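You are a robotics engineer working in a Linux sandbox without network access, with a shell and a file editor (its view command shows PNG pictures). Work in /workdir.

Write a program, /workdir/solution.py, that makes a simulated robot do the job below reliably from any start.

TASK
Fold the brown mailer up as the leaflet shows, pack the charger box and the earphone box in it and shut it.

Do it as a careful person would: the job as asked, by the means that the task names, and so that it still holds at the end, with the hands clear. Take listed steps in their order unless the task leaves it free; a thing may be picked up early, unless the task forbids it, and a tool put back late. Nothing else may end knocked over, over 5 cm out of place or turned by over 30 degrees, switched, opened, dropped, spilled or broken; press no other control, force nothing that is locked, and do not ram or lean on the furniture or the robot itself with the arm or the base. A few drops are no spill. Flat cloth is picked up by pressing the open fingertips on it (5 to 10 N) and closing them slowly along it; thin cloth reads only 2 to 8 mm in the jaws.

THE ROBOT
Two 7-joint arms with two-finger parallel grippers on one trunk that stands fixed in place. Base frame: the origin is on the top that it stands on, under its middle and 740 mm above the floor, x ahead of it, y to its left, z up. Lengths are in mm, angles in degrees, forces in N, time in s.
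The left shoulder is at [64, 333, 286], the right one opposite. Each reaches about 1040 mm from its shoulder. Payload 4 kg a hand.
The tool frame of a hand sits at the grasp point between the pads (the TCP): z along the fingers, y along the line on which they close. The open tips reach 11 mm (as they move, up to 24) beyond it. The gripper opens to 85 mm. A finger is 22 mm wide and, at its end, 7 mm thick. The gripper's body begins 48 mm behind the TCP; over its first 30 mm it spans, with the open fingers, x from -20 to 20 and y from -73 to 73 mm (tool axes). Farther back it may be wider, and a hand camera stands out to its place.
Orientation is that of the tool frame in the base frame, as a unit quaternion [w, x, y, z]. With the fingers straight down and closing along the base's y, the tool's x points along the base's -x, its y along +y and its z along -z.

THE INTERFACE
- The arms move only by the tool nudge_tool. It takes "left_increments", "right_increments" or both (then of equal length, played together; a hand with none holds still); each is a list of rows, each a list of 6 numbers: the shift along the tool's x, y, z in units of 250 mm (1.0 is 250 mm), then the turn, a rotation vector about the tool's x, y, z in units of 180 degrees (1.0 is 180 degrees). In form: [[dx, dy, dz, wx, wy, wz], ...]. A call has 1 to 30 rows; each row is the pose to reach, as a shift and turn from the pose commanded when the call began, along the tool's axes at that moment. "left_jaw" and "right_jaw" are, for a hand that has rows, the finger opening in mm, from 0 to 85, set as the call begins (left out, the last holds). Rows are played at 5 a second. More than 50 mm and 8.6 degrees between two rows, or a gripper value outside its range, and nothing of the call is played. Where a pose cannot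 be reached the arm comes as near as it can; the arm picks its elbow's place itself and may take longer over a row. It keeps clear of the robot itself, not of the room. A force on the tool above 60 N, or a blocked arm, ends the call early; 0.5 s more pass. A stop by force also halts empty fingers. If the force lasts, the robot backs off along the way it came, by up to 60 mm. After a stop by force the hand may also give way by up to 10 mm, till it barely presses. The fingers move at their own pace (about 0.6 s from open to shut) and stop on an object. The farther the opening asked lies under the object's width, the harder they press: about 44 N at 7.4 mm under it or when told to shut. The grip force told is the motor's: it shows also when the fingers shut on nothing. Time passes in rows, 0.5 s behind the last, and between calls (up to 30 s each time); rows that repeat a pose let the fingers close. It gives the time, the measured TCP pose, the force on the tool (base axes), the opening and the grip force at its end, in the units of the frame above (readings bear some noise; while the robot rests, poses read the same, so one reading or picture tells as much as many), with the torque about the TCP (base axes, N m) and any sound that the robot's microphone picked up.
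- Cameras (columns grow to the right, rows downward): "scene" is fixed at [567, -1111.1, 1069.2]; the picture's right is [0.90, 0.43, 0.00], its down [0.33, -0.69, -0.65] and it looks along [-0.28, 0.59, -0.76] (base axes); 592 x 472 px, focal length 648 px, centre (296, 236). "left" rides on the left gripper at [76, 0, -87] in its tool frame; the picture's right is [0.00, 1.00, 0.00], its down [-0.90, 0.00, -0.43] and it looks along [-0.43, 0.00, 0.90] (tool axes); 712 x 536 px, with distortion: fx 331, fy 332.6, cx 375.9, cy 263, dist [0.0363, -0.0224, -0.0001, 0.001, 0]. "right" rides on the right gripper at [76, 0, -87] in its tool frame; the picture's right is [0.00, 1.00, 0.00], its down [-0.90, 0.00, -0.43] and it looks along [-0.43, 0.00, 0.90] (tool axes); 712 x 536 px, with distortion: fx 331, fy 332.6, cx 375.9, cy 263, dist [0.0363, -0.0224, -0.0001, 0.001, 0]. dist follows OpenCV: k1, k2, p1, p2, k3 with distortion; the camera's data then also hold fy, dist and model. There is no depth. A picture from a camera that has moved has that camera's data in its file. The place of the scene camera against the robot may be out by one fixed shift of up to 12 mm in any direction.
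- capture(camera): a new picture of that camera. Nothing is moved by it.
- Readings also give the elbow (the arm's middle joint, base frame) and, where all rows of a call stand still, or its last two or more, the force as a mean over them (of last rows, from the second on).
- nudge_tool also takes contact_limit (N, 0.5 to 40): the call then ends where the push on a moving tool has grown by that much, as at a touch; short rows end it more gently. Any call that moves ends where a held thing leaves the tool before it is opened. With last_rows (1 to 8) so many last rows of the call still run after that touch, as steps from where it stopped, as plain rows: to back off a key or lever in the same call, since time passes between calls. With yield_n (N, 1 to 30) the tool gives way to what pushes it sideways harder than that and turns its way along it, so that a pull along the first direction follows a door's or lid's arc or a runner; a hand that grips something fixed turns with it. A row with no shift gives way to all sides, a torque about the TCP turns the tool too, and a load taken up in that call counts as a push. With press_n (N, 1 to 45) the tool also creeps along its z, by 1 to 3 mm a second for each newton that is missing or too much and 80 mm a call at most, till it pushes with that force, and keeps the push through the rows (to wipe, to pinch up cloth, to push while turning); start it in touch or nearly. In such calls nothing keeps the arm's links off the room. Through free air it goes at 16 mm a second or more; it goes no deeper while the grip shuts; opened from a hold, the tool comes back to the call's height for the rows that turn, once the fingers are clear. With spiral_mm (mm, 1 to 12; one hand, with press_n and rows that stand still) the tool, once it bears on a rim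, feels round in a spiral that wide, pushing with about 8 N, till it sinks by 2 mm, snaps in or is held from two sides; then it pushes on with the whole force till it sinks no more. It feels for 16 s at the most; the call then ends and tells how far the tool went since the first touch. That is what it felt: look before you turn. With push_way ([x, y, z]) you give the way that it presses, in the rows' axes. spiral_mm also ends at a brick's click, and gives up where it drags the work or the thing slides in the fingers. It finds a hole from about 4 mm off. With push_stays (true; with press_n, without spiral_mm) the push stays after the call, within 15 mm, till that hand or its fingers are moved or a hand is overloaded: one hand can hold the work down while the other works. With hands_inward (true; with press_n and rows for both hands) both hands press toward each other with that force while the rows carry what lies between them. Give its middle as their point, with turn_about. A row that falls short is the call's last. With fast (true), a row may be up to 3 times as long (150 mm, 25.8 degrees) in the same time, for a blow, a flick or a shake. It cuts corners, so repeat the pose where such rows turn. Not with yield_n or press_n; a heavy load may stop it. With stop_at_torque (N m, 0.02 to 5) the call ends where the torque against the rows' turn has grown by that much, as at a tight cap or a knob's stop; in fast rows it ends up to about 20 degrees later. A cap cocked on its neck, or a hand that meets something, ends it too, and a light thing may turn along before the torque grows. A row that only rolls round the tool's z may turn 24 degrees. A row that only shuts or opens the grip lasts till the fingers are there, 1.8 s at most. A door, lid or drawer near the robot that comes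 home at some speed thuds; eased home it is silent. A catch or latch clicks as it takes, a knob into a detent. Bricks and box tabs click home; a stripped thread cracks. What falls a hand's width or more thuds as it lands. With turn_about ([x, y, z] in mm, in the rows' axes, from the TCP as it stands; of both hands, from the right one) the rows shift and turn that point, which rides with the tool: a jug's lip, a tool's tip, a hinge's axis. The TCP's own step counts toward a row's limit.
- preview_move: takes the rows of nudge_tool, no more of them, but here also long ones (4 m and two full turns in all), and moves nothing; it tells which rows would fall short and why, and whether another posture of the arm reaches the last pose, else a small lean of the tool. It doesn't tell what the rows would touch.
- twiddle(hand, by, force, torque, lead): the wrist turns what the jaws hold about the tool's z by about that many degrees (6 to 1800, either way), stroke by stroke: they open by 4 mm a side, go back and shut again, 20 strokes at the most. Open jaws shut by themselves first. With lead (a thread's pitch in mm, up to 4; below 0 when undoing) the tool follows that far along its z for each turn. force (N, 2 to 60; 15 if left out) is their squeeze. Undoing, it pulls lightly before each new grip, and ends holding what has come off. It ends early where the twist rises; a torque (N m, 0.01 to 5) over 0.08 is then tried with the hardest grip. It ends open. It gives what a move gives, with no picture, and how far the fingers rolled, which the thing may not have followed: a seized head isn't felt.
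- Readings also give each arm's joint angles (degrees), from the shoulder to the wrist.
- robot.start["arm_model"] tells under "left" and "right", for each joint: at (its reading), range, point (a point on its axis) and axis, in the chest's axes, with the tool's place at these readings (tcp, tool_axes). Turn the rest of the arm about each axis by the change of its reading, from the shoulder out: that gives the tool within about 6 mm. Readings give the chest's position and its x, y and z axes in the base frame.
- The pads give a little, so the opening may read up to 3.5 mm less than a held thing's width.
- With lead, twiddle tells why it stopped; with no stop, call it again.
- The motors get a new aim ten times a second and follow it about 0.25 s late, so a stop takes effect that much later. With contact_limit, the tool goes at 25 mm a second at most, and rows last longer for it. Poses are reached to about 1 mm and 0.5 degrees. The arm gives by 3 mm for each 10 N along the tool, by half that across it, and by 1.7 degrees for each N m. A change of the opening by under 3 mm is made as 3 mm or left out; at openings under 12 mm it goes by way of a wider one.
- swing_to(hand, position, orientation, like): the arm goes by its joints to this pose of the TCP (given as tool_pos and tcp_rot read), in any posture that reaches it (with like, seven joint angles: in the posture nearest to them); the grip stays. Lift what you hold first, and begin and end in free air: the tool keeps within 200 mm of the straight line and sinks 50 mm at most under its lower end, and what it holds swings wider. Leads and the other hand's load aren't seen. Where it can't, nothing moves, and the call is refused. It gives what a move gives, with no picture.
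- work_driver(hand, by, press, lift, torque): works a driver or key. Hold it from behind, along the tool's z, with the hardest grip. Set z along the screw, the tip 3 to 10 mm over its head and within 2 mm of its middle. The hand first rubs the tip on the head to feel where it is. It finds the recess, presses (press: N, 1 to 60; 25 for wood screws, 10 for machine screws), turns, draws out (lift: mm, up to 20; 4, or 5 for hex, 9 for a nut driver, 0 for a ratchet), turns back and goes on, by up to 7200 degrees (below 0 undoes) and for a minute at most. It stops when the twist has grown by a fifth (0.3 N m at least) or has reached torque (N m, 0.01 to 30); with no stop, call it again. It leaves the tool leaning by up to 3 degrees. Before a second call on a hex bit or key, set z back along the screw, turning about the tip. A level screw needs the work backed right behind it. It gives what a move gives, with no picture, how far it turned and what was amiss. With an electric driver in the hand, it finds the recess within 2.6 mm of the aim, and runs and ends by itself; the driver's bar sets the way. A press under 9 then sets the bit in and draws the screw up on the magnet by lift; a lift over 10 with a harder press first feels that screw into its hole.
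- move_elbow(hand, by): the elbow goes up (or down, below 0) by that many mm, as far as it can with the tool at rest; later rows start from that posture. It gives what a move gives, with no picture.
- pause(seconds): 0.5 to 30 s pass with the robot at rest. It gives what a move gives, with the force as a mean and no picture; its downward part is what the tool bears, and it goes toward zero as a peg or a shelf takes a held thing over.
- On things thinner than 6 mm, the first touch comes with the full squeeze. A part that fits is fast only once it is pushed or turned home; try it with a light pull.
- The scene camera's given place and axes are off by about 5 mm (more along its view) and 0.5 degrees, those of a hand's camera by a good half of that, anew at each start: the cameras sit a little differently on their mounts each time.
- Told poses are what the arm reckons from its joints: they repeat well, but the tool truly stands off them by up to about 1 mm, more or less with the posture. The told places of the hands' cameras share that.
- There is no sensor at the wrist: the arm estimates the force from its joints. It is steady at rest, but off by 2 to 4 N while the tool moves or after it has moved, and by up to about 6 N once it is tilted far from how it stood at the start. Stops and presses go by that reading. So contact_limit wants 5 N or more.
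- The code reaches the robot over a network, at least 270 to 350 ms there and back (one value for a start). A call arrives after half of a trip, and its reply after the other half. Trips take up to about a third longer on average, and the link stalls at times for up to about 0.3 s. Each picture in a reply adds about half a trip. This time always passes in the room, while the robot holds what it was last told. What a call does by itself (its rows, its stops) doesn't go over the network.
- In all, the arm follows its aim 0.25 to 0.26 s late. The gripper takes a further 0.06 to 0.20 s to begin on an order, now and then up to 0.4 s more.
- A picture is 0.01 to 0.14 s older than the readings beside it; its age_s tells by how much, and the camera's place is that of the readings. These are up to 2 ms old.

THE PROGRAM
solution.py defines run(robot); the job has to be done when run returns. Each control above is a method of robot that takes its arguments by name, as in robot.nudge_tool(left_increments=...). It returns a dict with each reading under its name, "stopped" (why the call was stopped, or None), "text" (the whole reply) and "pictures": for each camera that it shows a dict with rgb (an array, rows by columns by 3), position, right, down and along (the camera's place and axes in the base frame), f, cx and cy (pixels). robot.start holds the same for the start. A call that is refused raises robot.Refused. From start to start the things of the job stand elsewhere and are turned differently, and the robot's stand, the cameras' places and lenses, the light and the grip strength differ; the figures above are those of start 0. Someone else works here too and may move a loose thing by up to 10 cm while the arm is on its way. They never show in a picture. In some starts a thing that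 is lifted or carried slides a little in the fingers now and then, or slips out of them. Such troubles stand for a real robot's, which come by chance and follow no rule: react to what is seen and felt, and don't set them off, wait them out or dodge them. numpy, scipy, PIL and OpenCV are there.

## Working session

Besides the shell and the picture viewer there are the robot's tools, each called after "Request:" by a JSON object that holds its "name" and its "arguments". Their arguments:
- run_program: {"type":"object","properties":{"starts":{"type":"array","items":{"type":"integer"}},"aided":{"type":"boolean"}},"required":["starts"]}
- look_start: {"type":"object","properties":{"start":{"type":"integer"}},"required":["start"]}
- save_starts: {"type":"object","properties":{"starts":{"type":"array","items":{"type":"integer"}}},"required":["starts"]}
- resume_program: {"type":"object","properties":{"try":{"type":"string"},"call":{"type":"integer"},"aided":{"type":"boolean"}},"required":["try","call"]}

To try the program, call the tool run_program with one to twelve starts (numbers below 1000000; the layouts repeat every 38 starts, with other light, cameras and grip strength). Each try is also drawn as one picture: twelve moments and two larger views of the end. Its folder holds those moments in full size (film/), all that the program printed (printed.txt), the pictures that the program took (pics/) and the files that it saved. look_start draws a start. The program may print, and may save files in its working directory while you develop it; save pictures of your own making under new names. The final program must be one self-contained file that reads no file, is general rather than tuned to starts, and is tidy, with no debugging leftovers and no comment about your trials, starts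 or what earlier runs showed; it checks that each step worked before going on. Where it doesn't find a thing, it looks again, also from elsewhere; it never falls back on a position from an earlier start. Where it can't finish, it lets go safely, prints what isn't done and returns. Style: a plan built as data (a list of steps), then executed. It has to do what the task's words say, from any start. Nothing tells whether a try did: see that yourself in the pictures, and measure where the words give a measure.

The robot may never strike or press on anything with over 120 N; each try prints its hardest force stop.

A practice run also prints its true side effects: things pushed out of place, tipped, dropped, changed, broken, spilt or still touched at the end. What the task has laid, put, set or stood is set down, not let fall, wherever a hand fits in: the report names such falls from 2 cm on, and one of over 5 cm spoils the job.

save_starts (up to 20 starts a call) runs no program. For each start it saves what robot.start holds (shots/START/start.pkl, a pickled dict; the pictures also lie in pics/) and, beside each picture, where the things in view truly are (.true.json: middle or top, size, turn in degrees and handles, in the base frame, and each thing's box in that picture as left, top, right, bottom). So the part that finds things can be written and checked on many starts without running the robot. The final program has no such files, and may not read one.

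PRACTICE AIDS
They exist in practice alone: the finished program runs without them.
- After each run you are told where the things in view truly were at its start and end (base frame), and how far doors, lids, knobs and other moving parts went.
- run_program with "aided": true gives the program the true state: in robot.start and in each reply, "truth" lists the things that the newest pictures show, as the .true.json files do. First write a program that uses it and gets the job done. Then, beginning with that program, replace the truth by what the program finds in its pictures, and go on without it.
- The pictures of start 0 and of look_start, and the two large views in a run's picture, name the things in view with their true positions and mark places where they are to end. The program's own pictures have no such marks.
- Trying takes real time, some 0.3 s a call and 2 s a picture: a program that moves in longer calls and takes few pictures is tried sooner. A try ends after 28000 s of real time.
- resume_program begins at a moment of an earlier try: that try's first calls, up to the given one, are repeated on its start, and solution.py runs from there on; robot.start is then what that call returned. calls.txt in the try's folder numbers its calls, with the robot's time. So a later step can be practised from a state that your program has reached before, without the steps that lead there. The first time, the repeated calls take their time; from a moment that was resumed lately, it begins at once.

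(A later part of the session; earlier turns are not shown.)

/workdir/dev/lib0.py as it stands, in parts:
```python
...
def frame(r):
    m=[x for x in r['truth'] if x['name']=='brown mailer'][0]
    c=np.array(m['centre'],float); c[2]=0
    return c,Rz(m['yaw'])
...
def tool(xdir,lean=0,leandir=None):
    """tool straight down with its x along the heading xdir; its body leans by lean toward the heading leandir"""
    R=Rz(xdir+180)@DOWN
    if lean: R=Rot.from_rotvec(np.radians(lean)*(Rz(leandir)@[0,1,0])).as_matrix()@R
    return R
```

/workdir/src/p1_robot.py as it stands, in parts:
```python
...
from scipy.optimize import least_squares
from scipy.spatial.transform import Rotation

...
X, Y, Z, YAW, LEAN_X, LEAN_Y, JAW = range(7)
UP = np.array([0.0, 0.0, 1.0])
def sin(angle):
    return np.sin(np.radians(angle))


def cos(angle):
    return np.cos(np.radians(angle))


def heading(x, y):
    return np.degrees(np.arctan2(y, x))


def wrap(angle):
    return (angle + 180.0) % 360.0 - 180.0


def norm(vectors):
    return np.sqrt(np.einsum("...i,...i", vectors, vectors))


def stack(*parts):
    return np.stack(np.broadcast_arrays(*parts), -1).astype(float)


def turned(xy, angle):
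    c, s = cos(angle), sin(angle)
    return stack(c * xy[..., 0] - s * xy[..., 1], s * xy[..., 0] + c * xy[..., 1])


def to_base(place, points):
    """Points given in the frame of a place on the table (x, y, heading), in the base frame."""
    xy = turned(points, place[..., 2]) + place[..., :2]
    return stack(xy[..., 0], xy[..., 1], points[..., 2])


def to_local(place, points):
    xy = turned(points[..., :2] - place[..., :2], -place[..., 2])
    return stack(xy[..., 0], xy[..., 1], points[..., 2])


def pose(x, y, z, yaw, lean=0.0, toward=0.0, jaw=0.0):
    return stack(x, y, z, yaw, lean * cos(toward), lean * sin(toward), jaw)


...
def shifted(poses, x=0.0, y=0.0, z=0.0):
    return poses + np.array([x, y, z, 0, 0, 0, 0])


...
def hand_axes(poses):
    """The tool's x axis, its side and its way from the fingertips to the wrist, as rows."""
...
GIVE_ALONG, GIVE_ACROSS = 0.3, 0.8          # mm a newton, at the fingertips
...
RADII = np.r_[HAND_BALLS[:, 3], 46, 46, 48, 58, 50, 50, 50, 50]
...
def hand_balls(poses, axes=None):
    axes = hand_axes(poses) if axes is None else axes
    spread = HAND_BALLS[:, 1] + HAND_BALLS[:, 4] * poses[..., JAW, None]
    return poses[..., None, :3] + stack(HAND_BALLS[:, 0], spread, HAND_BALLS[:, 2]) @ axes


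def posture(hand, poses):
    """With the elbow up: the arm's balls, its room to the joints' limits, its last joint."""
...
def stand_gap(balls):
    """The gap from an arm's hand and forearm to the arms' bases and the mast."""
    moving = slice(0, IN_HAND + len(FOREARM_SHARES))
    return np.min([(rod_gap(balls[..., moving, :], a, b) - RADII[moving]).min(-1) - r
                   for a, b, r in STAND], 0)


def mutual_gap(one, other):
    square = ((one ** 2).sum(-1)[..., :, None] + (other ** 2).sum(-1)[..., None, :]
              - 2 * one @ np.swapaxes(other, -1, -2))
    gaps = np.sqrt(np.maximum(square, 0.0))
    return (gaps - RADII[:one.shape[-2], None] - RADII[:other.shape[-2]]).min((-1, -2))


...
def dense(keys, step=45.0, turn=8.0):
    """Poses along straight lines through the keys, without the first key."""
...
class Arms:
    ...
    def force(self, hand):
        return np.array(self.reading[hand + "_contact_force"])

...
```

```bash
cd /workdir; cat runs/01[2-5]*/log.txt
```

```text
V0 left None err [-0.3  0.1  0.1 -0.3 -0.1 -0.2] q [38.2, -0.2, 7.6, 85.2, 0.2, 94.9, 59.7] j7 59 room 38 elb 5
V0 right None err [-0.1  0.4  0.1  0.2 -0.1 -0.1] q [38.1, -0.2, 7.6, 85.3, 0.0, 94.8, 59.7] j7 -59 room 38 elb 6
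V1 left None err [1.1 0.9 0.  0.5 0.2 0.2] q [38.9, -10.9, -3.8, 87.3, 15.7, 84.9, -41.9] j7 -44 room 57 elb 3
V1 right None err [ 0.4 -0.6  0.2 -0.5  0.   0.2] q [39.3, -10.7, -3.9, 87.1, 16.2, 85.3, -42.4] j7 44 room 56 elb 3
V2 left None err [ 0.7 -0.8  0.7 -0.1 -0.2 -0.1] q [22.4, -25.6, 16.2, 94.8, 27.9, 94.4, -50.8] j7 -31 room 25 elb 123
V2 right None err [ 1.4 -0.5  0.3  0.6  0.  -0.1] q [20.9, -25.2, 16.2, 94.7, 27.2, 93.9, -49.1] j7 30 room 27 elb 120
V0 left None err [-0.5 -0.7 -0.3 -0.4 -0.1 -0.1] q [32.4, 0.0, 1.7, 85.1, 0.1, 94.8, 59.8] j7 59 room 38 elb 5
V0 right None err [-0.3  0.1  0.1  0.2  0.  -0.2] q [45.8, -0.5, 15.5, 85.5, -0.1, 94.8, 59.9] j7 -60 room 38 elb 6
V1 left None err [0.3 0.3 0.4 0.7 0.  0.1] q [33.2, -10.9, -8.2, 87.1, 14.7, 84.7, -41.1] j7 -44 room 57 elb 11
V1 right None err [ 0.1 -0.7 -0.2 -0.1 -0.2  0.3] q [45.3, -11.0, 0.1, 87.6, 17.8, 85.5, -43.9] j7 44 room 57 elb 5
V2 left stopped in row 6 (right hand): the force on the tool passed its limit at 65 N (the readings are from after the stop); the commanded pose is now the measured one err [0. 0. 0. 0. 0. 0.] q [23.6, -21.1, 3.2, 92.5, 17.7, 92.6, -45.0] j7 -43 room 37 elb 20
V2 right stopped in row 6 (right hand): the force on the tool passed its limit at 65 N (the readings are from after the stop); the commanded pose is now the measured one err [0. 0. 0. 0. 0. 0.] q [37.0, -20.6, -3.7, 95.2, 22.9, 95.6, -56.4] j7 60 room 33 elb 15
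V0 left None err [ -0.8   0.5 -26.2  -0.3   0.    0.2] q [39.8, -0.5, 9.5, 90.4, -0.1, 90.0, 60.0] j7 60 room 48 elb 6
V0 right None err [ -0.1   0.7 -34.1   0.3   0.1   0.1] q [7.7, 0.7, -23.1, 90.7, 0.3, 88.8, 59.5] j7 -60 room 50 elb 6
V1 left None err [-0.1 -0.1  0.7  0.6 -0.4 -0.2] q [38.4, -11.0, -5.1, 87.5, 16.5, 84.9, -42.9] j7 -45 room 56 elb 6
V1 right None err [ 0.1 -0.9  0.3 -0.7  0.   0.2] q [-4.5, -13.2, -33.5, 86.3, 4.9, 83.0, -29.9] j7 44 room 56 elb 72
V2 left stopped in row 8 (left hand): the force on the tool passed its limit at 75 N (the readings are from after the stop); the commanded pose is now the measured one err [0. 0. 0. 0. 0. 0.] q [21.2, -27.4, 0.6, 99.1, 21.0, 92.9, -56.6] j7 -56 room -5 elb 9
V2 right stopped in row 8 (left hand): the force on the tool passed its limit at 75 N (the readings are from after the stop); the commanded pose is now the measured one err [0. 0. 0. 0. 0. 0.] q [-17.6, -22.9, -3.8, 93.7, 9.8, 88.0, -27.5] j7 33 room 23 elb 22
V0 left None err [-0.2 -0.4  0.4  0.1  0.1 -0.2] q [-4.0, 1.4, -35.4, 83.9, 1.0, 95.1, 58.6] j7 59 room 37 elb 9
V0 right None err [ 0.2  0.1 -0.2 -0.2  0.1 -0.2] q [41.8, -0.2, 11.5, 85.3, -0.1, 94.9, 59.6] j7 -59 room 38 elb 5
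V1 left None err [0.  1.2 0.2 0.  0.  0.1] q [-16.7, -15.7, -39.3, 86.6, -0.3, 82.4, -23.6] j7 -43 room 57 elb 102
V1 right None err [ 0.2  0.3  0.1  0.  -0.1  0.2] q [42.2, -10.9, -2.1, 87.4, 17.0, 85.2, -42.9] j7 44 room 56 elb 1
V2 left None err [ 0.8 -0.9 -0.6  0.  -0.   0.2] q [-30.5, -22.8, -5.2, 94.4, 8.0, 85.5, -23.7] j7 -31 room 26 elb 30
V2 right None err [ 0.5 -0.4  0.3  0.2 -0.  -0.1] q [24.3, -25.9, 17.4, 94.8, 28.4, 94.8, -51.2] j7 30 room 26 elb 131
```

View /workdir/runs/012_start24/film.png

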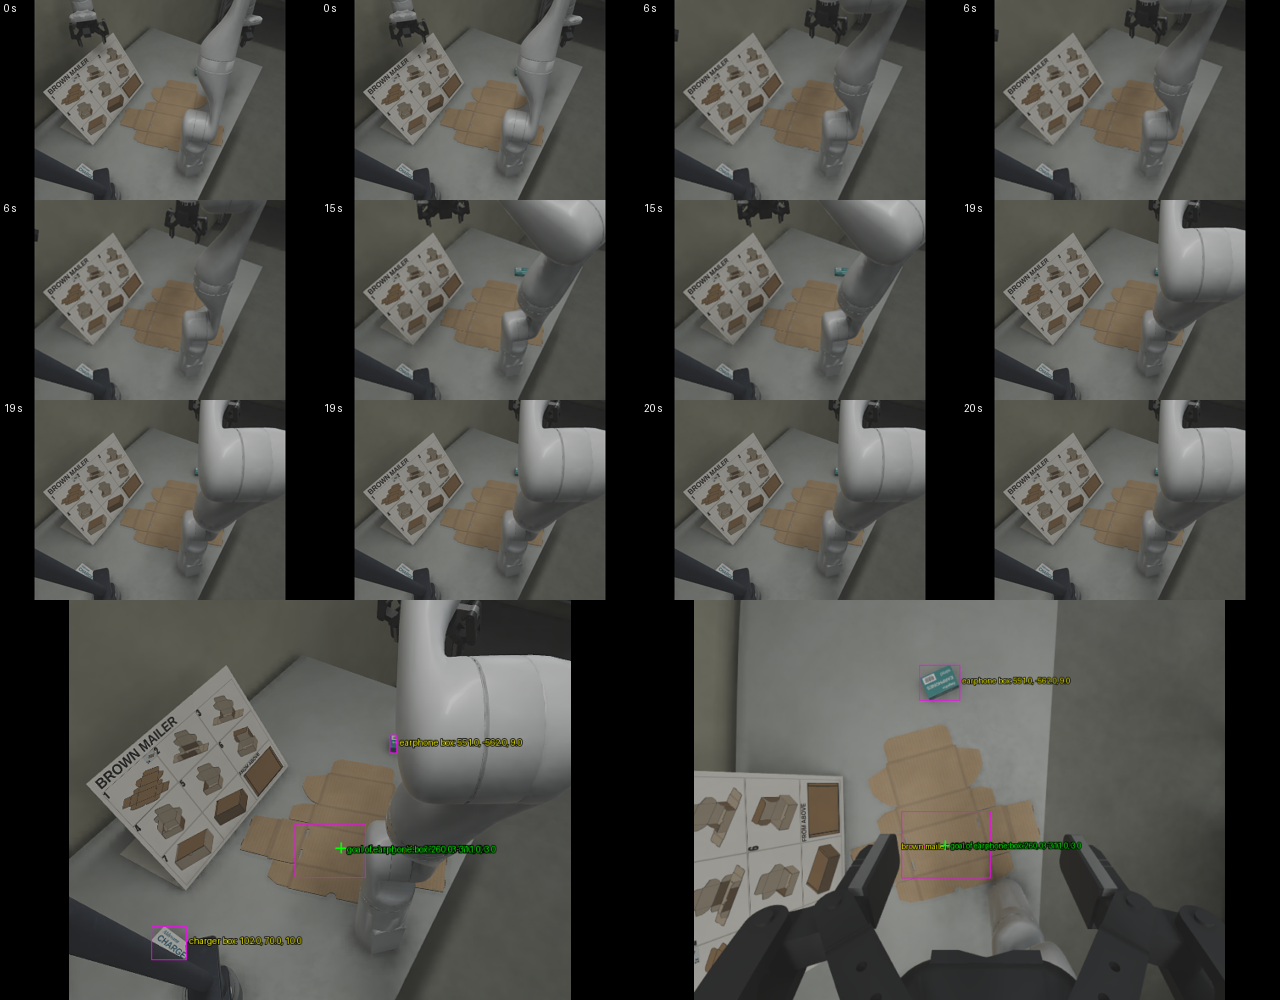

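```bash
cd /workdir; cat runs/012_start24/calls.txt | cut -c1-250; ls runs/012_start24/pics; python3 -c "
import cv2,numpy as np,glob
R=[]
for s in (2,6,24):
    F=sorted(glob.glob(f'runs/012_start{s}/pics/0*_[lr]*.png'))[2:6]
    R.append(np.hstack([cv2.resize(cv2.imread(f),None,fx=.62,fy=.62,interpolation=cv2.INTER_AREA) for f in F]))
cv2.imwrite('/tmp/a.png',np.vstack(R))"
```

```text
1 1.6 s nudge_tool
2 6.2 s nudge_tool
3 10.2 s nudge_tool
4 10.6 s capture
5 11.1 s capture
6 14.5 s nudge_tool
7 14.9 s capture
8 15.3 s capture
9 18.0 s nudge_tool
10 18.3 s capture
11 18.9 s capture
12 19.4 s capture
000_left.json
000_left.png
000_right.json
000_right.png
000_scene.json
000_scene.png
005_left.json
005_left.png
006_right.json
006_right.png
009_left.json
009_left.png
010_right.json
010_right.png
012_left.json
012_left.png
013_right.json
013_right.png
014_scene.json
014_scene.png
```

View /tmp/a.png

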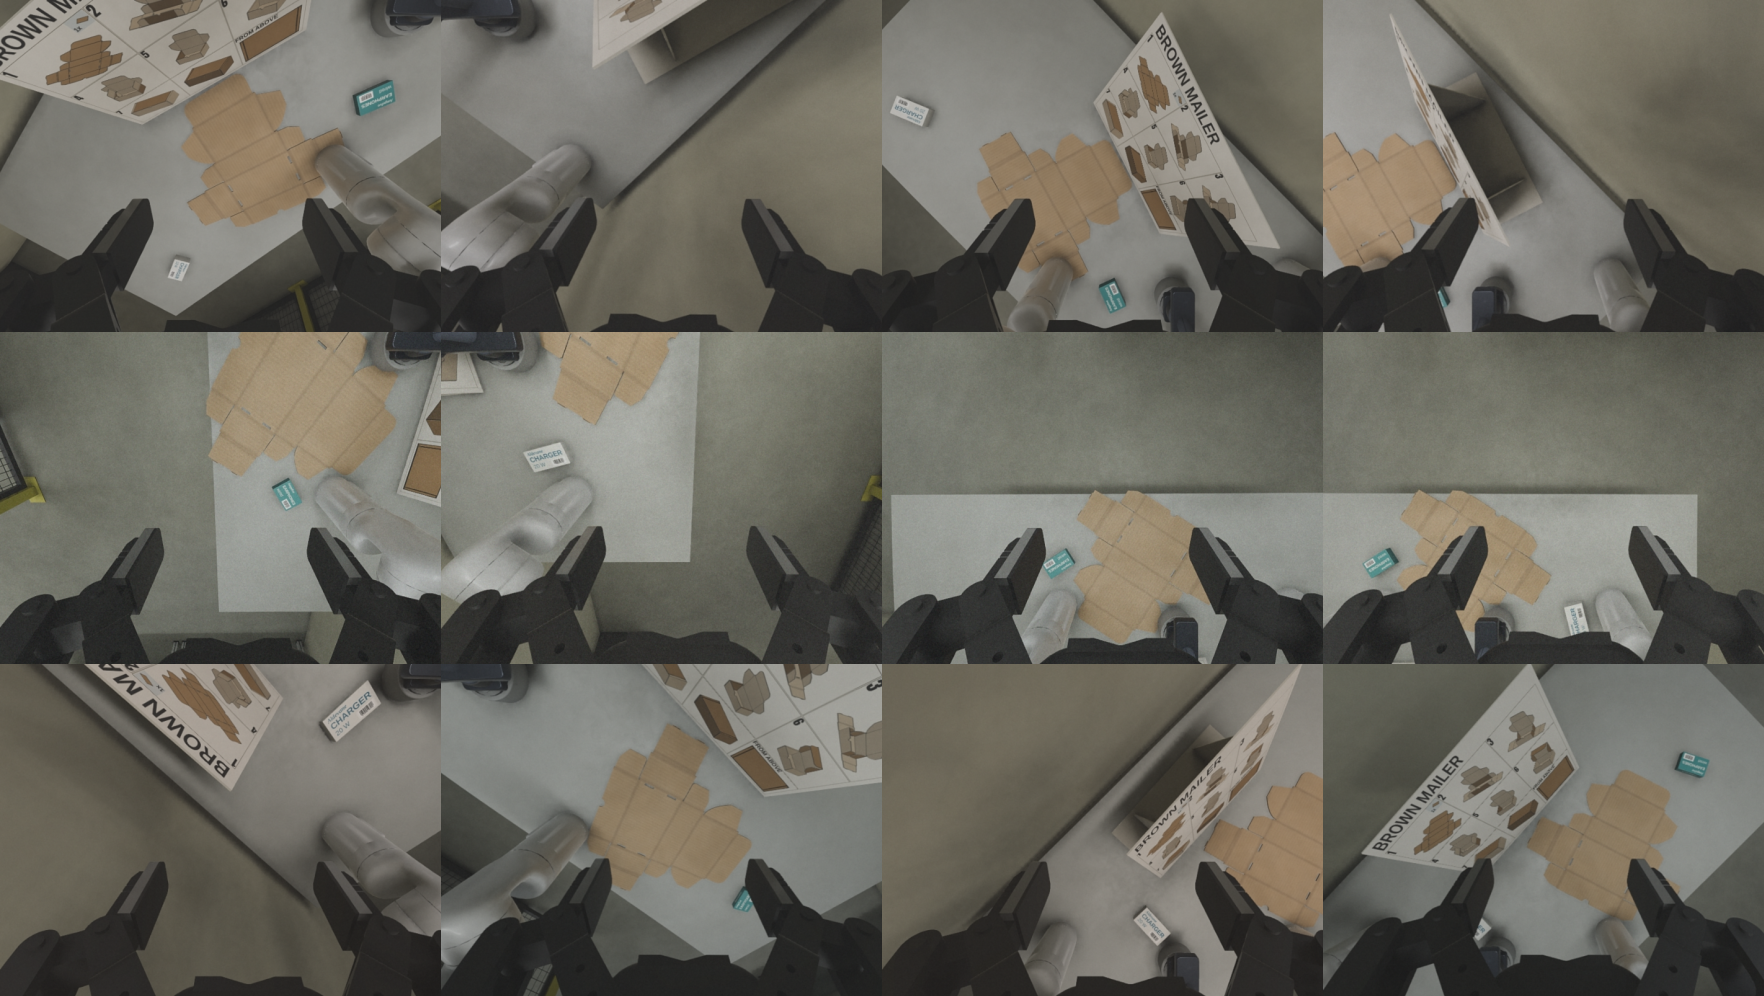

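```bash
cd /workdir
grep -l "Ri=" runs/00*/printed.txt; grep -h "R[iot]=" runs/00*/printed.txt | cut -c1-170 | head -30; sed -n '/def run/,$p' runs/005_start18/solution.py
```

```text
runs/005_start18/printed.txt
z3 [239.8  -0.7   3.7] F [ 3.1 -0.1 -0.3] M[298, -380, 2] y-68.0 t0 Ro=1 
z6 [239.8  -0.7   6.7] F [ 3.3 -0.9 -0.7] M[298, -380, 2] y-68.0 t0 Ro=1 Rt=1 
z12 [238.8  -0.7  12.7] F [ 5.6 -2.3 -0.6] M[298, -380, 2] y-68.0 t0 Ri=2 Ro=2 Rt=3 
z18 [238.1  -0.7  18.8] F [ 4.4  0.1 -0.8] M[298, -380, 2] y-68.0 t0 Ri=4 Ro=3 Rt=5 
z25 [235.9  -0.7  25.9] F [5.8 0.5 0.6] M[298, -380, 2] y-68.0 t0 Ri=8 Ro=3 Rt=8 
z35 [231.1  -0.7  36.2] F [ 5.5 -0.4 -0.2] M[298, -380, 2] y-68.0 t0 Ri=13 Ro=2 Rt=13 
def run(robot):
    b=Bot(robot); c=np.array([298.6,-380.2,0]); yaw=-67.7; M=Rz(yaw)
    def P(u,v,z,R,tip=(0,0,TIP)): return (c+M@[u,v,z]-R@np.array(tip),R)
    def log(t,h='right',tip=(0,0,TIP)):
        p,R=b.meas(h); print(t,M.T@(p+R@tip-c),'F',M.T@b.last[h+'_contact_force'],tstr(b.last),b.last.get('sound',''))
    RL=tool(yaw+180,20,yaw+180)
    RR=tool(yaw+180)
    RR=tool(yaw)
    b.go({'left':[(b.cmd['left'][0]+[-150,0,0],b.cmd['left'][1]),P(-40,0,200,RL),P(-40,0,15,RL),P(-40,0,10,RL)],'right':[P(250,0,150,RR),P(250,0,15,RR)]},jaw={'left':0,'right':0})
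    b.go({'left':P(-40,0,2,RL)},step=3); log('L','left')
    b.go({'right':P(250,0,0.8,RR)},step=5); log('low')
    for u in (243,241,240,239,238):
        b.go({'right':P(u,0,0.8,RR)}); log('u%d'%u)
    for z in (3,6,12,18,25,35):
        b.go({'right':P(238-z*z/124,0,z,RR)},step=3); log('z%d'%z)
    robot.capture(camera='scene')
    b.go({'right':[P(270,0,35,RR),P(270,0,80,RR)]}); log('off')
    RR=tool(yaw-90,12,yaw)
    tip=(0,-30,20)
    if (RR@[0,1,0])@M[:,0]>0: tip=(0,30,20)
    b.go({'right':[P(240,0,80,RR,tip),P(240,0,10,RR,tip)]},jaw={'right':60}); log('pre',tip=tip)
    b.go({'right':P(240,0,-8,RR,tip)},step=2,contact_limit=5); log('touch',tip=tip)
    p,R=b.meas('right'); z0=(p+R@tip)[2]
    for u in (240,232,230,229,228,227):
        b.go({'right':P(u,0,z0+.5,RR,tip)}); log('u%d'%u,tip=tip)
    for z in (3,6,12,18,25,35):
        b.go({'right':P(227-z*z/124,0,z0+z,RR,tip)},step=3); log('z%d'%z,tip=tip)
    robot.capture(camera='scene')
```

```bash
cd /workdir; cat > src/p2_world.py <<'E'


# ---------------------------------------------------------------- the things
# The mailer's own frame: u to the right, v toward the lid, from the middle of its floor.

@dataclass
class Panel:
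    parent: str
    hinge: np.ndarray       # a point of its crease on the flat blank
    outward: float          # heading from the crease to its free end
    outline: np.ndarray

    def __post_init__(self):
        self.hinge = np.array([*self.hinge, CARD / 2])
        self.outline = np.array([(u, v, CARD / 2) for u, v in self.outline], float)
        self.low = self.outline.min(0) - UP * CARD / 2
        self.high = self.outline.max(0) + UP * CARD / 2


def mirrored(half):
    return half + [(-u, v) for u, v in reversed(half)]


def blank():
    """The panels of the flat blank, parents first."""
    panels = {
        "floor": Panel("", (0, 0), 0, mirrored([(98.3, -56.5), (98.3, 56.5)])),
        "front wall": Panel("floor", (0, -56.5), -90, mirrored(
            [(0, -109), (7, -112), (10, -119), (95, -119), (95, -56.5)])),
        "back wall": Panel("floor", (0, 56.5), 90, mirrored([(95, 56.5), (95, 119.4)])),
        "lid": Panel("back wall", (0, 119.4), 90, mirrored([(86.9, 119.4), (86.9, 228.9)])),
        "flap": Panel("lid", (0, 228.9), 90, mirrored(
            [(84, 228.9), (84, 268), (79, 280), (67, 285)]))}
    ear = [(95, 59), (145, 59), (145, 102), (123, 117), (95, 117)]
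    for side, s in SIDES.items():
        def add(name, parent, hinge, outline):
            panels[f"{side} {name}"] = Panel(parent, (s * hinge, 0), 90 - 90 * s,
                                             [(s * u, v) for u, v in outline])
        add("front ear", "front wall", 95, [(u, -v) for u, v in ear])
        add("back ear", "back wall", 95, ear)
        add("wing", "lid", 86.9, [(86.9, 121), (100, 124.4), (117, 136.4), (132, 154.4),
                                  (143, 171.4), (143, 203), (86.9, 222)])
        add("outer wall", "floor", 98.3, [(98.3, -57), (161.3, -57), (161.3, 57), (98.3, 57)])
        add("wall top", f"{side} outer wall", 161.3,
            [(161.3, -54), (168.2, -54), (168.2, 54), (161.3, 54)])
        add("inner wall", f"{side} wall top", 168.2,
            [(168.2, -53), (230, -51), (230, 51), (168.2, 53)])
    return panels


CARD = 3.0
SIDES = {"left": -1, "right": 1}
PANELS = blank()
FLAT = {name: 0.0 for name in PANELS}
BOXES = {"charger box": np.array([98.0, 52.0, 20.0]), "earphone box": np.array([78.0, 50.0, 18.0])}
TABLE = np.array([700.0, 375.0])            # half sizes; the wall runs along its +y edge
LEAFLET = np.array([210.0, 96.5, 265.0])    # half sizes and height; it faces -y
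LEAFLET_RAKE = 26.8                         # its board leans back by this much


def panel_frames(folds):
    """For each panel, the rotation and shift that take it from the flat blank to its place."""
    frames = {"": (np.eye(3), np.zeros(3))}
    for name, panel in PANELS.items():
        axis = np.array([sin(panel.outward), -cos(panel.outward), 0.0])
        turn = cv2.Rodrigues(axis * np.radians(folds[name]))[0]
        matrix, shift = frames[panel.parent]
        frames[name] = matrix @ turn, matrix @ (panel.hinge - turn @ panel.hinge) + shift
    return frames


def outlines(folds):
    frames = panel_frames(folds)
    return {name: panel.outline @ frames[name][0].T + frames[name][1]
            for name, panel in PANELS.items()}


def card_gap(balls, folds, names=PANELS):
    """The gap from each ball, given in the mailer's frame, to those panels."""
    frames = panel_frames(folds)
    return np.min([box_gap((balls - frames[name][1]) @ frames[name][0], PANELS[name].low,
                           PANELS[name].high) for name in names], 0) - RADII[:balls.shape[-2]]


def card_points(folds):
    """Points all round the panels' edges."""
    points = []
    for outline in outlines(folds).values():
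        for a, b in zip(outline, np.roll(outline, -1, 0)):
            points += list(np.linspace(a, b, int(norm(b - a) // 35) + 1, endpoint=False))
    points = np.array(points)
    return points[np.unique(np.round(points / 18), axis=0, return_index=True)[1]]


@dataclass
class Scene:
    """Where things stand; each place is x, y and a heading."""
    table: np.ndarray = None
    leaflet: np.ndarray = None
    mailer: np.ndarray = None
    folds: dict = field(default_factory=FLAT.copy)
    boxes: dict = field(default_factory=dict)       # those that lie on the table
    packed: list = field(default_factory=list)

    def room_gap(self, points):
        """Distance from points to the wall and the leaflet."""
        gap = TABLE[1] - to_local(self.table, points)[..., 1]
        if self.leaflet is None:
            return gap
        p = to_local(self.leaflet, points)
        board = p[..., 2] * sin(LEAFLET_RAKE) - (p[..., 1] + LEAFLET[1]) * cos(LEAFLET_RAKE)
        return np.minimum(gap, np.maximum(board, box_gap(p, -LEAFLET, LEAFLET)))

    def box_gap(self, points, name):
        half = BOXES[name] * [0.5, 0.5, 1.0]
        return box_gap(to_local(self.boxes[name], points), -half, half)

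    def inset(self, points):
        """How far points lie within the table's edges."""
        return (TABLE - np.abs(to_local(self.table, points)[..., :2])).min(-1)

    def reach(self, hand, poses):
        """For poses of a hand: its arm's balls, the room that it has, its last joint."""
        balls, room, twist = posture(hand, poses)
        near = room > -15
        some = balls[near]
        room[near] = np.min([room[near], stand_gap(some) - 8,
                             (self.room_gap(some) - RADII).min(-1) - 8], 0)
        return balls, room, twist
E
cat > src/p3_steps.py <<'E'


# ---------------------------------------------------------------- the steps of the job
# All poses here are in the mailer's frame.  One hand works, the other holds the card down.

@dataclass
class Stroke:
    keys: np.ndarray
    step: float = 12.0      # mm a row
    dwell: float = 0.0      # seconds to stay at its end

    def __post_init__(self):
        self.keys = np.reshape(self.keys, (-1, 7))


@dataclass
class Fold:
    """A step that folds panels: the ways to work it, and where the card may be held."""
    name: str
    ways: list              # each a list of strokes that begins and ends in free air
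    holds: np.ndarray
    sets: dict              # the angles at which it leaves its panels
    passes: list = ()       # angles on the way, of which the holding hand keeps clear
    spare: list = ()        # panels of which the working hand keeps clear
    leaned_on: list = ()    # panels that may touch the holding hand

    def prepare(self, before):
        """Work out which ways go with which holds, given the folds made before."""
        self.before, self.after = before, {**before, **self.sets}
        paths = [dense(np.concatenate([s.keys for s in way]), 25, 15) for way in self.ways]
        self.samples = np.array([path[spread_out(path, 6)] for path in paths])
        holding = hand_balls(self.holds)
        names = [name for name in PANELS if name not in self.leaned_on]
        clear = np.min([np.where(holding[..., 2] > 28, card_gap(holding, {**before, **angles},
                                                                names), np.inf).min(-1)
                        for angles in ({}, self.sets, *self.passes)], 0)
        self.fits = np.array([mutual_gap(hand_balls(path)[:, None], holding).min(0)
                              for path in paths]) - ARMS_APART
        if self.spare:
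            self.fits = np.minimum(self.fits, [
                [5 * card_gap(hand_balls(path), before, self.spare).min() + 20] for path in paths])
        self.fits = np.minimum(self.fits, 10 * clear + 10)
        ways, holds = self.fits.max(1) > 0, self.fits.max(0) > 0
        self.ways = [way for way, good in zip(self.ways, ways) if good]
        self.samples, self.holds = self.samples[ways], self.holds[holds]
        self.fits = self.fits[ways][:, holds]


ARMS_APART = 14.0
HOLD_FORCE = 20.0


def spread_out(path, count):
    """Indices of a few poses that stand for a whole path."""
    marks = hand_balls(path)[:, [0, -1]].reshape(len(path), -1)
    chosen = [int(path[:, Z].argmin())]
    while len(chosen) < count:
        chosen.append(int(norm(marks[:, None] - marks[chosen]).min(1).argmax()))
    return sorted(chosen)


def sunk(poses):
    """How far the fingertips' lowest corner lies under their middle."""
    axes = hand_axes(poses)
    return 11 * np.abs(axes[..., 0, 2]) + 7 * np.abs(axes[..., 1, 2])


def holds_at(spots, leans=None):
    """Poses that touch the card at these spots, with the hand leaning and turned all ways."""
    if leans is None:
        leans = [(0, 0)] + [(lean, toward) for lean in (16, 30) for toward in range(0, 360, 45)]
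    poses = np.array([pose(u, v, CARD, toward + yaw, lean, toward) for u, v in spots
                      for lean, toward in leans for yaw in (0, 90, 180, 270)])
    poses[:, Z] += sunk(poses)
    return poses


def pressing(hold, force):
    """The pose to ask for so that the hand, giving way, bears straight down with that force."""
    up = hand_axes(hold)[2]
    give = GIVE_ACROSS * UP + (GIVE_ALONG - GIVE_ACROSS) * up[2] * up
    return shifted(hold, *(-force * give))


@dataclass
class Blade:
    """The shut fingers set across a crease; they touch the card with their inner edge."""
    origin: tuple           # a point of the crease
    outward: float
    camera_out: bool
    along: float            # lean along the crease

    def at(self, out, z, lean=0.0):
        """The pose with that edge so far out from the crease, the hand leaning outward."""
        tilt = turned(stack(lean, self.along), self.outward)
        key = stack(0, 0, 0, self.outward + (0 if self.camera_out else 180),
                    tilt[..., 0], tilt[..., 1], 0)
        across = hand_axes(key)[..., 0, :] * (1 if self.camera_out else -1)
        edge = to_base(np.array([*self.origin, self.outward]), stack(out, 0, z))
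        tip = edge + 11 * across + UP * 7 * abs(sin(self.along))
        return key * np.ones(tip.shape[:-1] + (1,)) + np.pad(tip, [(0, 0)] * (tip.ndim - 1) + [(0, 4)])

    def on(self, angle, radius, lean=0.0):
        """The pose with that edge on the underside of a panel folded to that angle."""
        return self.at(*underside(angle, radius), lean)


def underside(angle, radius):
    return (radius * cos(angle) + CARD / 2 * sin(angle),
            radius * sin(angle) + CARD / 2 * (1 - cos(angle)))


def blades(origins, outward, alongs=(-20, 0, 20)):
    return [Blade(origin, outward, camera_out, along) for origin in origins
            for camera_out in (True, False) for along in alongs]


def pick_up(blade, length, angle):
    """Strokes that lift a flat panel by its edge, let it sink back and get the fingers under."""
    turn = np.linspace(0, angle, 8)
    clear = length + 9
    return [Stroke([blade.at(clear, 45), blade.at(clear, 10)], 30),
            Stroke([blade.at(clear, 0), blade.at(length - 4.5, 0)], 4),
            Stroke(blade.on(turn, length - 4.5), 7),
            Stroke([blade.at(length * cos(angle) + 14, length * sin(angle) - 10),
                    blade.at(clear, 16), blade.at(clear, 3), blade.at(length - 3, 3)], 10)]


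def crease(blade, length, most, dwell, lean):
    """Fold a flat panel over to that angle and let it spring back."""
    rising, over = np.arange(20, 91, 10), np.linspace(90, most, 8)
    out, z = underside(rising, length)
    back = np.linspace(most, 80, 6)
    leaning = lambda angle: lean * np.clip((angle - 80) / 50, 0, 1)
    return pick_up(blade, length, 48) + [
        Stroke(np.r_[blade.at(out - 2, z - 14), blade.on(over, length - 13, leaning(over))],
               12, dwell),
        Stroke(np.r_[blade.on(back, length - 13, leaning(back)),
                     [blade.at(length, length - 13), blade.at(length, length + 30)]], 18)]


def crease_step(name, length, spots, most, dwell, rest, held):
    panel = PANELS[name]
    origins = [panel.hinge[:2] + spot for spot in np.array(spots, float)]
    ways = [crease(blade, length, most, dwell, lean)
            for blade in blades(origins, panel.outward) for lean in (0, 18)[:1 + (most > 120)]]
    return Fold(name, ways, holds_at(held), {name: rest}, [{name: 120}, {name: most}])


def flap_step():
    return crease_step("flap", 56, [(-35, 0), (35, 0)], 118, 0, 58,
                       [(u, 152) for u in (-50, 0, 50)])


def wing_step(side):
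    s = SIDES[side]
    return crease_step(f"{side} wing", 56, [(0, 187)], 170, 4, 96,
                       [(-s * u, v) for u, v in ((25, 150), (25, 195), (55, 170))])


def front_step():
    return crease_step("front wall", 62.5, [(-45, 0), (45, 0)], 168, 3, 93,
                       [(u, 22) for u in (-60, 0, 60)])


def back_step():
    """Raise the lid, slide down to the back wall and fold that over.

    The lid meets the holding hand on the way, which sets it leaning back.
    """
    ways = []
    for blade in [Blade((u, 56.5), 90, True, along) for u in (0,) for along in (-20, 0, 20)]:
        turn = np.linspace(0, 1, 9)
        wall, lid = 68 * turn, 98 * turn
        out, z = 63 * cos(wall) + 109.5 * cos(lid), 63 * sin(wall) + 109.5 * sin(lid)
        over = np.linspace(90, 168, 8)
        ways.append([
            Stroke([blade.at(235, 60, 30), blade.at(215, 14, 30)], 30),
            Stroke(np.r_[blade.at(out - 2, np.maximum(z - 18, 14), 30),
                         [blade.at(8, 85, 30), blade.on(88, 44, 30)]], 18),
            Stroke(blade.on(over, 44, 30), 8, 4),
            Stroke(np.r_[blade.on(over[::-1], 44, 30),
                         [blade.at(50, 25, 30), blade.at(170, 25, 30), blade.at(190, 60, 30)]], 14)])
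    leans = [(np.hypot(ahead, aside), heading(aside, -ahead))
             for ahead in (14, 22) for aside in (-20, 0, 20)]
    holds = holds_at([(u, -34) for u in (-35, 0, 35)], leans)
    holds = holds[np.abs(holds[:, X] + 150 * sin(holds[:, LEAN_X])) < 40]
    return Fold("back wall", ways, holds, {"back wall": 92, "lid": -35},
                leaned_on=["lid", "flap", "left wing", "right wing"])


def ear_step(side, end):
    """Push an ear round its upright crease."""
    s, e = SIDES[side], (1 if end == "back" else -1)
    turn = np.r_[np.arange(-20, 160, 20), 164]
    push = stack(-s * sin(turn), -e * cos(turn), 0)
    spot = stack(s * (95 + 34 * cos(turn)), e * (56.5 - 34 * sin(turn)), 27)
    finger = np.array([(x, y, h) for x in (-11, 11) for y, h in
                       ((7, 0), (-7, 0), (13, 6), (-13, 6), (13, 30), (-13, 30))], float)
    ways = []
    leans = [(0, 0)] + [(18, toward) for toward in range(0, 360, 45)]
    for yaw, (lean, toward) in itertools.product((0, 90, 180, 270), leans):
        key = pose(0, 0, 0, yaw, lean, toward)
        width = (finger @ hand_axes(key) @ push.T).max(0) + CARD / 2
        arc = key + np.pad(spot - push * width[:, None], ((0, 0), (0, 4)))
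        ways.append([Stroke([shifted(arc[0], z=60), arc[0]], 30), Stroke(arc, 12, 2),
                     Stroke(np.r_[arc[:4:-1], [shifted(arc[4], s * 8), shifted(arc[4], s * 8, 0, 60)]], 20)])
    name = f"{side} {end} ear"
    return Fold(name, ways, holds_at([(-s * 10, 0), (-s * 55, 0)]), {name: 90},
                spare=["lid", "flap", f"{side} wing"])


def side_step(side):
    """Lift a side, curl it over the ears and push it down inside till its tabs click."""
    s = SIDES[side]
    ways = []
    for blade in blades([(s * 168.2, 0)], 90 - 90 * s, (-12 * s, 0)):
        outer = np.array([2, 8, 18, 30, 45, 62, 78, 86, 89, 90, 90, 90])
        inner = np.array([20, 35, 48, 60, 70, 78, 86, 100, 120, 145, 168, 184])
        top, tip = outer + inner / 2, outer + inner
        crease_out = 63 * cos(outer) + 6.9 * cos(top) - 69.9
        crease_z = 63 * sin(outer) + 6.9 * sin(top)
        out, z = underside(tip, np.where(tip < 90, 62, 48))
        out, z = crease_out + out - 2 * (tip < 90), crease_z + z - 14 * (tip < 90)
        inside = np.clip((tip - 180) / 90, 0, 1)
        out = out - 22 * np.clip((tip - 165) / 30, 0, 1)
        curl = blade.at(out, z, -6 * inside)
        ways.append(pick_up(blade, 62, 70) + [
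            Stroke(curl, 10, 0.5),
            Stroke([blade.at(out[-1] - 14, z[-1], -6), blade.at(out[-1] - 14, 100, -6)], 25)])
    names = [f"{side} {part}" for part in ("outer wall", "wall top", "inner wall")]
    return Fold(f"{side} side", ways, holds_at([(-s * 25, 0), (-s * 55, 0)]),
                dict.fromkeys(names, 90), [dict(zip(names, (90, 45, 45)))])
E
cat > /tmp/t.py <<'E'
import time
for f in ('p1_robot','p2_world','p3_steps'): exec(open(f'src/{f}.py').read())
np.set_printoptions(precision=1,suppress=True,linewidth=200)
steps=[flap_step(),wing_step('left'),wing_step('right'),front_step(),back_step()]+[ear_step(s,e) for s in SIDES for e in('front','back')]+[side_step(s) for s in SIDES]
f=FLAT
for s in steps:
    t=time.time(); n=len(s.ways),len(s.holds); s.prepare(f); f=s.after
    print(s.name,n,s.fits.shape,(s.fits>0).sum(),(s.fits>20).sum(),'%.0f'%s.fits.max(),'%.1fs'%(time.time()-t))
for st in steps[-1].ways[0]: print(st.keys)
E
python3 /tmp/t.py
```

```text
flap (12, 204) (12, 117) 520 238 72 0.5s
left wing (12, 204) (12, 140) 758 369 82 0.4s
right wing (12, 204) (12, 94) 383 113 63 0.4s
front wall (24, 204) (24, 125) 924 450 83 0.8sTraceback (most recent call last):
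  File "/tmp/t.py", line 8, in <module>
    print(s.name,n,s.fits.shape,(s.fits>0).sum(),(s.fits>20).sum(),'%.0f'%s.fits.max(),'%.1fs'%(time.time()-t))
                                                                          ~~~~~~~~~~^^
    return umr_maximum(a, axis, None, out, keepdims, initial, where)
ValueError: zero-size array to reduction operation maximum which has no identity
```

```bash
cd /workdir; python3 - <<'E'
s=open('src/p3_steps.py').read()
s=s.replace("for ahead in (14, 22) for aside","for ahead in (16,) for aside")
s=s.replace("holds_at([(u, -34) for u in (-35, 0, 35)], leans)","holds_at([(u, -27) for u in (-35, 0, 35)], leans)")
s=s.replace('leaned_on=["lid", "flap", "left wing", "right wing"]','leaned_on=["lid", "flap", "left wing", "right wing", "front wall"]')
open('src/p3_steps.py','w').write(s)
E
python3 /tmp/t.py
```

```text
flap (12, 204) (12, 117) 520 238 72 0.5s
left wing (12, 204) (12, 140) 758 369 82 0.4s
right wing (12, 204) (12, 94) 383 113 63 0.4s
front wall (24, 204) (24, 125) 924 450 83 0.8s
back wall (3, 20) (3, 19) 51 30 30 0.0s
left front ear (36, 136) (9, 11) 51 9 32 0.3sTraceback (most recent call last):
  File "/tmp/t.py", line 8, in <module>
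    print(s.name,n,s.fits.shape,(s.fits>0).sum(),(s.fits>20).sum(),'%.0f'%s.fits.max(),'%.1fs'%(time.time()-t))
                                                                          ~~~~~~~~~~^^
    return umr_maximum(a, axis, None, out, keepdims, initial, where)
ValueError: zero-size array to reduction operation maximum which has no identity
```

```bash
cd /workdir; cat > /tmp/t2.py <<'E'
for f in ('p1_robot','p2_world','p3_steps'): exec(open(f'src/{f}.py').read())
np.set_printoptions(precision=0,suppress=True,linewidth=200)
f={**FLAT,'flap':58,'left wing':96,'right wing':96,'front wall':93,'back wall':92,'lid':-35}
for end in('front','back'):
  s=ear_step('right',end)
  for way in s.ways:
    path=dense(np.concatenate([x.keys for x in way]),25,15)
    print(end,path[0,3:6],[int(card_gap(hand_balls(path),f,[n]).min()) for n in s.spare],int(mutual_gap(hand_balls(path)[:,None],hand_balls(s.holds)).min(0).max()))
E
python3 /tmp/t2.py | tail -36
```

```text
back [0. 0. 0.] [-9, -11, -24] 66
back [ 0. 18.  0.] [-10, 12, -19] 106
back [ 0. 13. 13.] [-17, -8, -24] 103
back [ 0.  0. 18.] [-21, -34, -39] 84
back [  0. -13.  13.] [-30, -35, -38] 56
back [  0. -18.   0.] [-21, -36, -42] 34
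back [  0. -13. -13.] [-10, -8, -37] 35
back [  0.  -0. -18.] [10, 12, -19] 61
back [  0.  13. -13.] [4, 12, -19] 90
back [90.  0.  0.] [-22, -24, -19] 71
back [90. 18.  0.] [-5, -9, -22] 97
back [90. 13. 13.] [-7, -9, -24] 95
back [90.  0. 18.] [-20, -35, -40] 83
back [ 90. -13.  13.] [-30, -35, -38] 67
back [ 90. -18.   0.] [-22, -35, -42] 46
back [ 90. -13. -13.] [-17, -25, -36] 54
back [ 90.  -0. -18.] [-7, -11, -22] 67
back [ 90.  13. -13.] [-2, 1, -14] 85
back [180.   0.   0.] [-9, -26, -24] 33
back [180.  18.   0.] [-10, -20, -20] 73
back [180.  13.  13.] [-19, -24, -24] 73
back [180.   0.  18.] [-23, -34, -39] 55
back [180. -13.  13.] [-30, -35, -38] 32
back [180. -18.   0.] [-21, -36, -42] 8
back [180. -13. -13.] [-10, -8, -37] 0
back [180.  -0. -18.] [10, 5, -19] 22
back [180.  13. -13.] [4, -1, -20] 54
back [270.   0.   0.] [-19, -3, -21] 71
back [270.  18.   0.] [1, 12, -22] 97
back [270.  13.  13.] [-14, -9, -24] 95
back [270.   0.  18.] [-20, -35, -40] 83
back [270. -13.  13.] [-30, -35, -38] 62
back [270. -18.   0.] [-17, -35, -42] 45
back [270. -13. -13.] [-17, -13, -36] 54
back [270.  -0. -18.] [-7, 12, -17] 67
back [270.  13. -13.] [-2, 19, -10] 85
```

```bash
cd /workdir; python3 - <<'E'
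s=open('src/p2_world.py').read()
s=s.replace('''        self.low = self.outline.min(0) - UP * CARD / 2
        self.high = self.outline.max(0) + UP * CARD / 2
''','''        self.sides = ConvexHull(self.outline[:, :2]).equations

    def gap(self, points):
        """Distance from points, given on the flat blank, to the panel."""
        aside = (points[..., :2] @ self.sides[:, :2].T + self.sides[:, 2]).max(-1)
        return np.hypot(np.maximum(aside, 0), points[..., 2] - CARD / 2) - CARD / 2
''')
s=s.replace('''    return np.min([box_gap((balls - frames[name][1]) @ frames[name][0], PANELS[name].low,
                           PANELS[name].high) for name in names], 0) - RADII[:balls.shape[-2]]
''','''    return np.min([PANELS[name].gap((balls - frames[name][1]) @ frames[name][0])
                   for name in names], 0) - RADII[:balls.shape[-2]]
''')
open('src/p2_world.py','w').write(s)
s=open('src/p1_robot.py').read()
s=s.replace("from scipy.spatial.transform","from scipy.sparse import coo_matrix\nfrom scipy.sparse.csgraph import dijkstra\nfrom scipy.spatial import ConvexHull\nfrom scipy.spatial.transform")
open('src/p1_robot.py','w').write(s)
E
python3 /tmp/t2.py | tail -36 | awk 'NR%9==1||NR%9==2||NR%9==8||NR%9==0'
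```

```text
back [0. 0. 0.] [-9, -11, -24] 66
back [ 0. 18.  0.] [-10, 12, -19] 106
back [  0.  -0. -18.] [9, 13, -18] 61
back [  0.  13. -13.] [4, 15, -19] 90
back [90.  0.  0.] [-22, -24, -19] 71
back [90. 18.  0.] [-6, -7, -21] 97
back [ 90.  -0. -18.] [-8, -6, -19] 67
back [ 90.  13. -13.] [-2, 1, -13] 85
back [180.   0.   0.] [-9, -26, -24] 33
back [180.  18.   0.] [-10, -16, -19] 73
back [180.  -0. -18.] [9, 5, -18] 22
back [180.  13. -13.] [4, 2, -20] 54
back [270.   0.   0.] [-19, -3, -21] 71
back [270.  18.   0.] [0, 11, -21] 97
back [270.  -0. -18.] [-8, 11, -17] 67
back [270.  13. -13.] [-2, 19, -10] 85
```

```bash
cd /workdir; python3 - <<'E'
s=open('src/p3_steps.py').read()
a=s.index("    ways = []\n    leans = [(0, 0)] + [(18"); b=s.index("    name = f\"{side} {end} ear\"")
s=s[:a]+'''    out, along = 90 - 90 * s, -90 * e
    swing = np.interp(turn, (30, 164), (out, out + wrap(along - out)))
    leans = [(0, 0), (18, out), (18, 90), (18, -90), (20, swing), (28, swing)]
    ways = []
    for yaw, (lean, toward) in itertools.product(range(0, 360, 45), leans):
        arc = pose(0 * turn, 0, 0, yaw, lean, toward)
        width = (finger @ hand_axes(arc) * push[:, None]).sum(-1).max(-1) + CARD / 2
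        arc[:, :3] = spot - push * width[:, None]
        away = shifted(arc[4], s * 8)
        ways.append([Stroke([drawn_back(arc[0], 65), arc[0]], 30), Stroke(arc, 12, 2),
                     Stroke([*arc[:4:-1], away, drawn_back(away, 65)], 20)])
'''+s[b:]
s=s.replace('''def holds_at(''','''def drawn_back(poses, by):
    """The same poses, drawn back along the tool."""
    poses = poses.copy()
    poses[..., :3] += by * hand_axes(poses)[..., 2, :]
    return poses


def holds_at(''')
s=s.replace("holds_at([(-s * 10, 0), (-s * 55, 0)])","holds_at([(-s * 30, 0), (-s * 72, 0)])")
s=s.replace("[5 * card_gap(hand_balls(path), before, self.spare).min() + 20]","[5 * card_gap(hand_balls(path), before, self.spare).min() + 30]")
open('src/p3_steps.py','w').write(s)
E
python3 /tmp/t.py
```

```text
flap (12, 204) (12, 117) 520 238 72 0.5s
left wing (12, 204) (12, 140) 758 369 82 0.4s
right wing (12, 204) (12, 98) 416 147 63 0.4s
front wall (24, 204) (24, 127) 948 452 83 1.2s
back wall (3, 20) (3, 19) 51 30 30 0.0s
left front ear (48, 136) (21, 21) 272 121 85 0.7s
left back ear (48, 136) (8, 12) 77 27 51 0.6s
right front ear (48, 136) (15, 11) 70 13 42 0.5s
right back ear (48, 136) (5, 2) 6 0 8 0.7s
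left side (4, 136) (1, 1) 1 0 2 0.2sTraceback (most recent call last):
  File "/tmp/t.py", line 8, in <module>
    print(s.name,n,s.fits.shape,(s.fits>0).sum(),(s.fits>20).sum(),'%.0f'%s.fits.max(),'%.1fs'%(time.time()-t))
                                                                          ~~~~~~~~~~^^
    return umr_maximum(a, axis, None, out, keepdims, initial, where)
ValueError: zero-size array to reduction operation maximum which has no identity
```

```bash
cd /workdir; cat > /tmp/t2.py <<'E'
for f in ('p1_robot','p2_world','p3_steps'): exec(open(f'src/{f}.py').read())
np.set_printoptions(precision=0,suppress=True,linewidth=200)
f={**FLAT,'flap':58,'left wing':96,'right wing':96,'front wall':93,'back wall':92,'lid':-35}
for k in PANELS:
    if 'ear' in k: f[k]=90
s=side_step('right')
path=dense(np.concatenate([x.keys for x in s.ways[1]]),25,15)
N=['front wall','back wall','lid','left wing','left front ear']
for h in holds_at([(-25,-8)],[(16,135),(16,180),(16,225),(30,180),(30,200),(30,225)]):
    b=hand_balls(h)
    print(h[3:6],[int(card_gap(b,f,[n]).min()) for n in N],int(mutual_gap(hand_balls(path),b).min()))
print([int(card_gap(hand_balls(path),f,[n]).min()) for n in ['front wall','back wall','lid','right wing']])
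E
python3 /tmp/t2.py
```

```text
[135. -11.  11.] [19, 7, -6, -25, 15] -15
[225. -11.  11.] [22, 0, 0, -11, 29] -7
[315. -11.  11.] [19, 7, 5, -18, 15] -39
[405. -11.  11.] [22, 0, -8, -11, 29] -7
[180. -16.   0.] [3, 10, 9, 2, 32] -18
[270. -16.   0.] [25, 39, 26, 0, 2] 0
[360. -16.   0.] [3, 10, 9, 2, 30] -34
[450. -16.   0.] [25, 35, -7, -12, 2] 0
[225. -11. -11.] [-1, 34, 34, 15, 13] -17
[315. -11. -11.] [-9, 39, 39, 14, 7] 0
[405. -11. -11.] [-1, 34, 34, 15, 25] -27
[495. -11. -11.] [-9, 39, 34, 1, 7] 0
[180. -30.   0.] [-1, 6, 6, -2, 12] 10
[270. -30.   0.] [24, 30, 20, -18, -7] 16
[360. -30.   0.] [-1, 6, 6, -2, 12] -25
[450. -30.   0.] [24, 26, -13, -24, -7] 16
[200. -28. -10.] [-5, 21, 21, 4, 18] 11
[290. -28. -10.] [-2, 42, 41, 6, -17] 16
[380. -28. -10.] [-5, 21, 21, 4, 16] -25
[470. -28. -10.] [-2, 23, 15, 1, -17] 16
[225. -21. -21.] [-10, 44, 44, 27, 8] 9
[315. -21. -21.] [-11, 50, 50, 36, -3] 15
[405. -21. -21.] [-10, 44, 44, 27, 8] -25
[495. -21. -21.] [-11, 43, 50, 27, -3] 15
[14, 15, 10, -11]
```

```bash
cd /workdir; python3 - <<'E'
s=open('src/p3_steps.py').read()
a=s.index("def side_step(side):")
s=s[:a]+'''def side_step(side):
    """Lift a side, curl it over the ears and push it down inside till its tabs click."""
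    s = SIDES[side]
    outer = np.array([2, 8, 18, 30, 45, 62, 78, 86, 89, 90])
    inner = np.array([20, 35, 48, 60, 70, 74, 74, 78, 84, 92])
    top, end = outer + inner / 2, outer + inner
    out, z = underside(end, np.interp(end, (89, 90, 180), (62, 48, 42)))
    out = out + 63 * cos(outer) + 6.9 * cos(top) - 69.9 - 2 * (end < 90)
    z = z + 63 * sin(outer) + 6.9 * sin(top) - 14 * (end < 90)
    ways = []
    for blade in blades([(s * 168.2, 0)], 90 - 90 * s, (-16 * s, -8 * s, 0)):
        inside = lambda u, height: blade.at(u - 22 - 168.2, height, -5)
        ways.append(pick_up(blade, 62, 70) + [
            Stroke([*blade.at(out, z), inside(70, 42), inside(76, 24), inside(93, 17)], 9, 0.5),
            Stroke([inside(74, 18), inside(70, 100)], 25)])
    names = [f"{side} {part}" for part in ("outer wall", "wall top", "inner wall")]
    return Fold(f"{side} side", ways, holds_in_tray(-s), dict.fromkeys(names, 90))
'''
s=s.replace("holds_at([(-s * 30, 0), (-s * 72, 0)])","holds_in_tray(-s)")
s=s.replace('''def pressing(''','''def holds_in_tray(s):
    leans = [(0, 0)] + [(lean, toward) for lean in (14, 26) for toward in range(0, 360, 30)]
    return holds_at([(s * 15, 0), (s * 40, -5), (s * 68, -8)], leans)


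def pressing(''')
s=s.replace('''        clear = np.min([np.where(holding[..., 2] > 28, card_gap(holding, {**before, **angles},
                                                                names), np.inf).min(-1)
                        for angles in ({}, self.sets, *self.passes)], 0)
''','''        clear = np.min([card_gap(holding, {**before, **angles}, [name])[:, 1:]
                        .min(-1, initial=np.inf, where=holding[:, 1:, 2] > 28)
                        + (6 if name in SPRINGY else 0)
                        for angles in ({}, self.sets, *self.passes) for name in names], 0)
''')
s=s.replace("HOLD_FORCE = 20.0","HOLD_FORCE = 20.0\nSPRINGY = (\"lid\", \"flap\", \"left wing\", \"right wing\")")
open('src/p3_steps.py','w').write(s)
E
python3 /tmp/t.py
```

```text
flap (12, 204) (12, 125) 548 250 72 0.8s
left wing (12, 204) (12, 144) 786 369 82 0.6s
right wing (12, 204) (12, 112) 525 210 63 0.6s
front wall (24, 204) (24, 127) 948 452 83 1.1s
back wall (3, 20) (3, 19) 51 30 30 0.0s
left front ear (48, 300) (21, 63) 631 141 85 2.0s
left back ear (48, 300) (8, 24) 127 17 51 1.6s
right front ear (48, 300) (19, 48) 355 58 46 1.5s
right back ear (48, 300) (6, 10) 32 0 17 1.4sTraceback (most recent call last):
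  File "/tmp/t.py", line 8, in <module>
    print(s.name,n,s.fits.shape,(s.fits>0).sum(),(s.fits>20).sum(),'%.0f'%s.fits.max(),'%.1fs'%(time.time()-t))
                                                                          ~~~~~~~~~~^^
    return umr_maximum(a, axis, None, out, keepdims, initial, where)
ValueError: zero-size array to reduction operation maximum which has no identity
```

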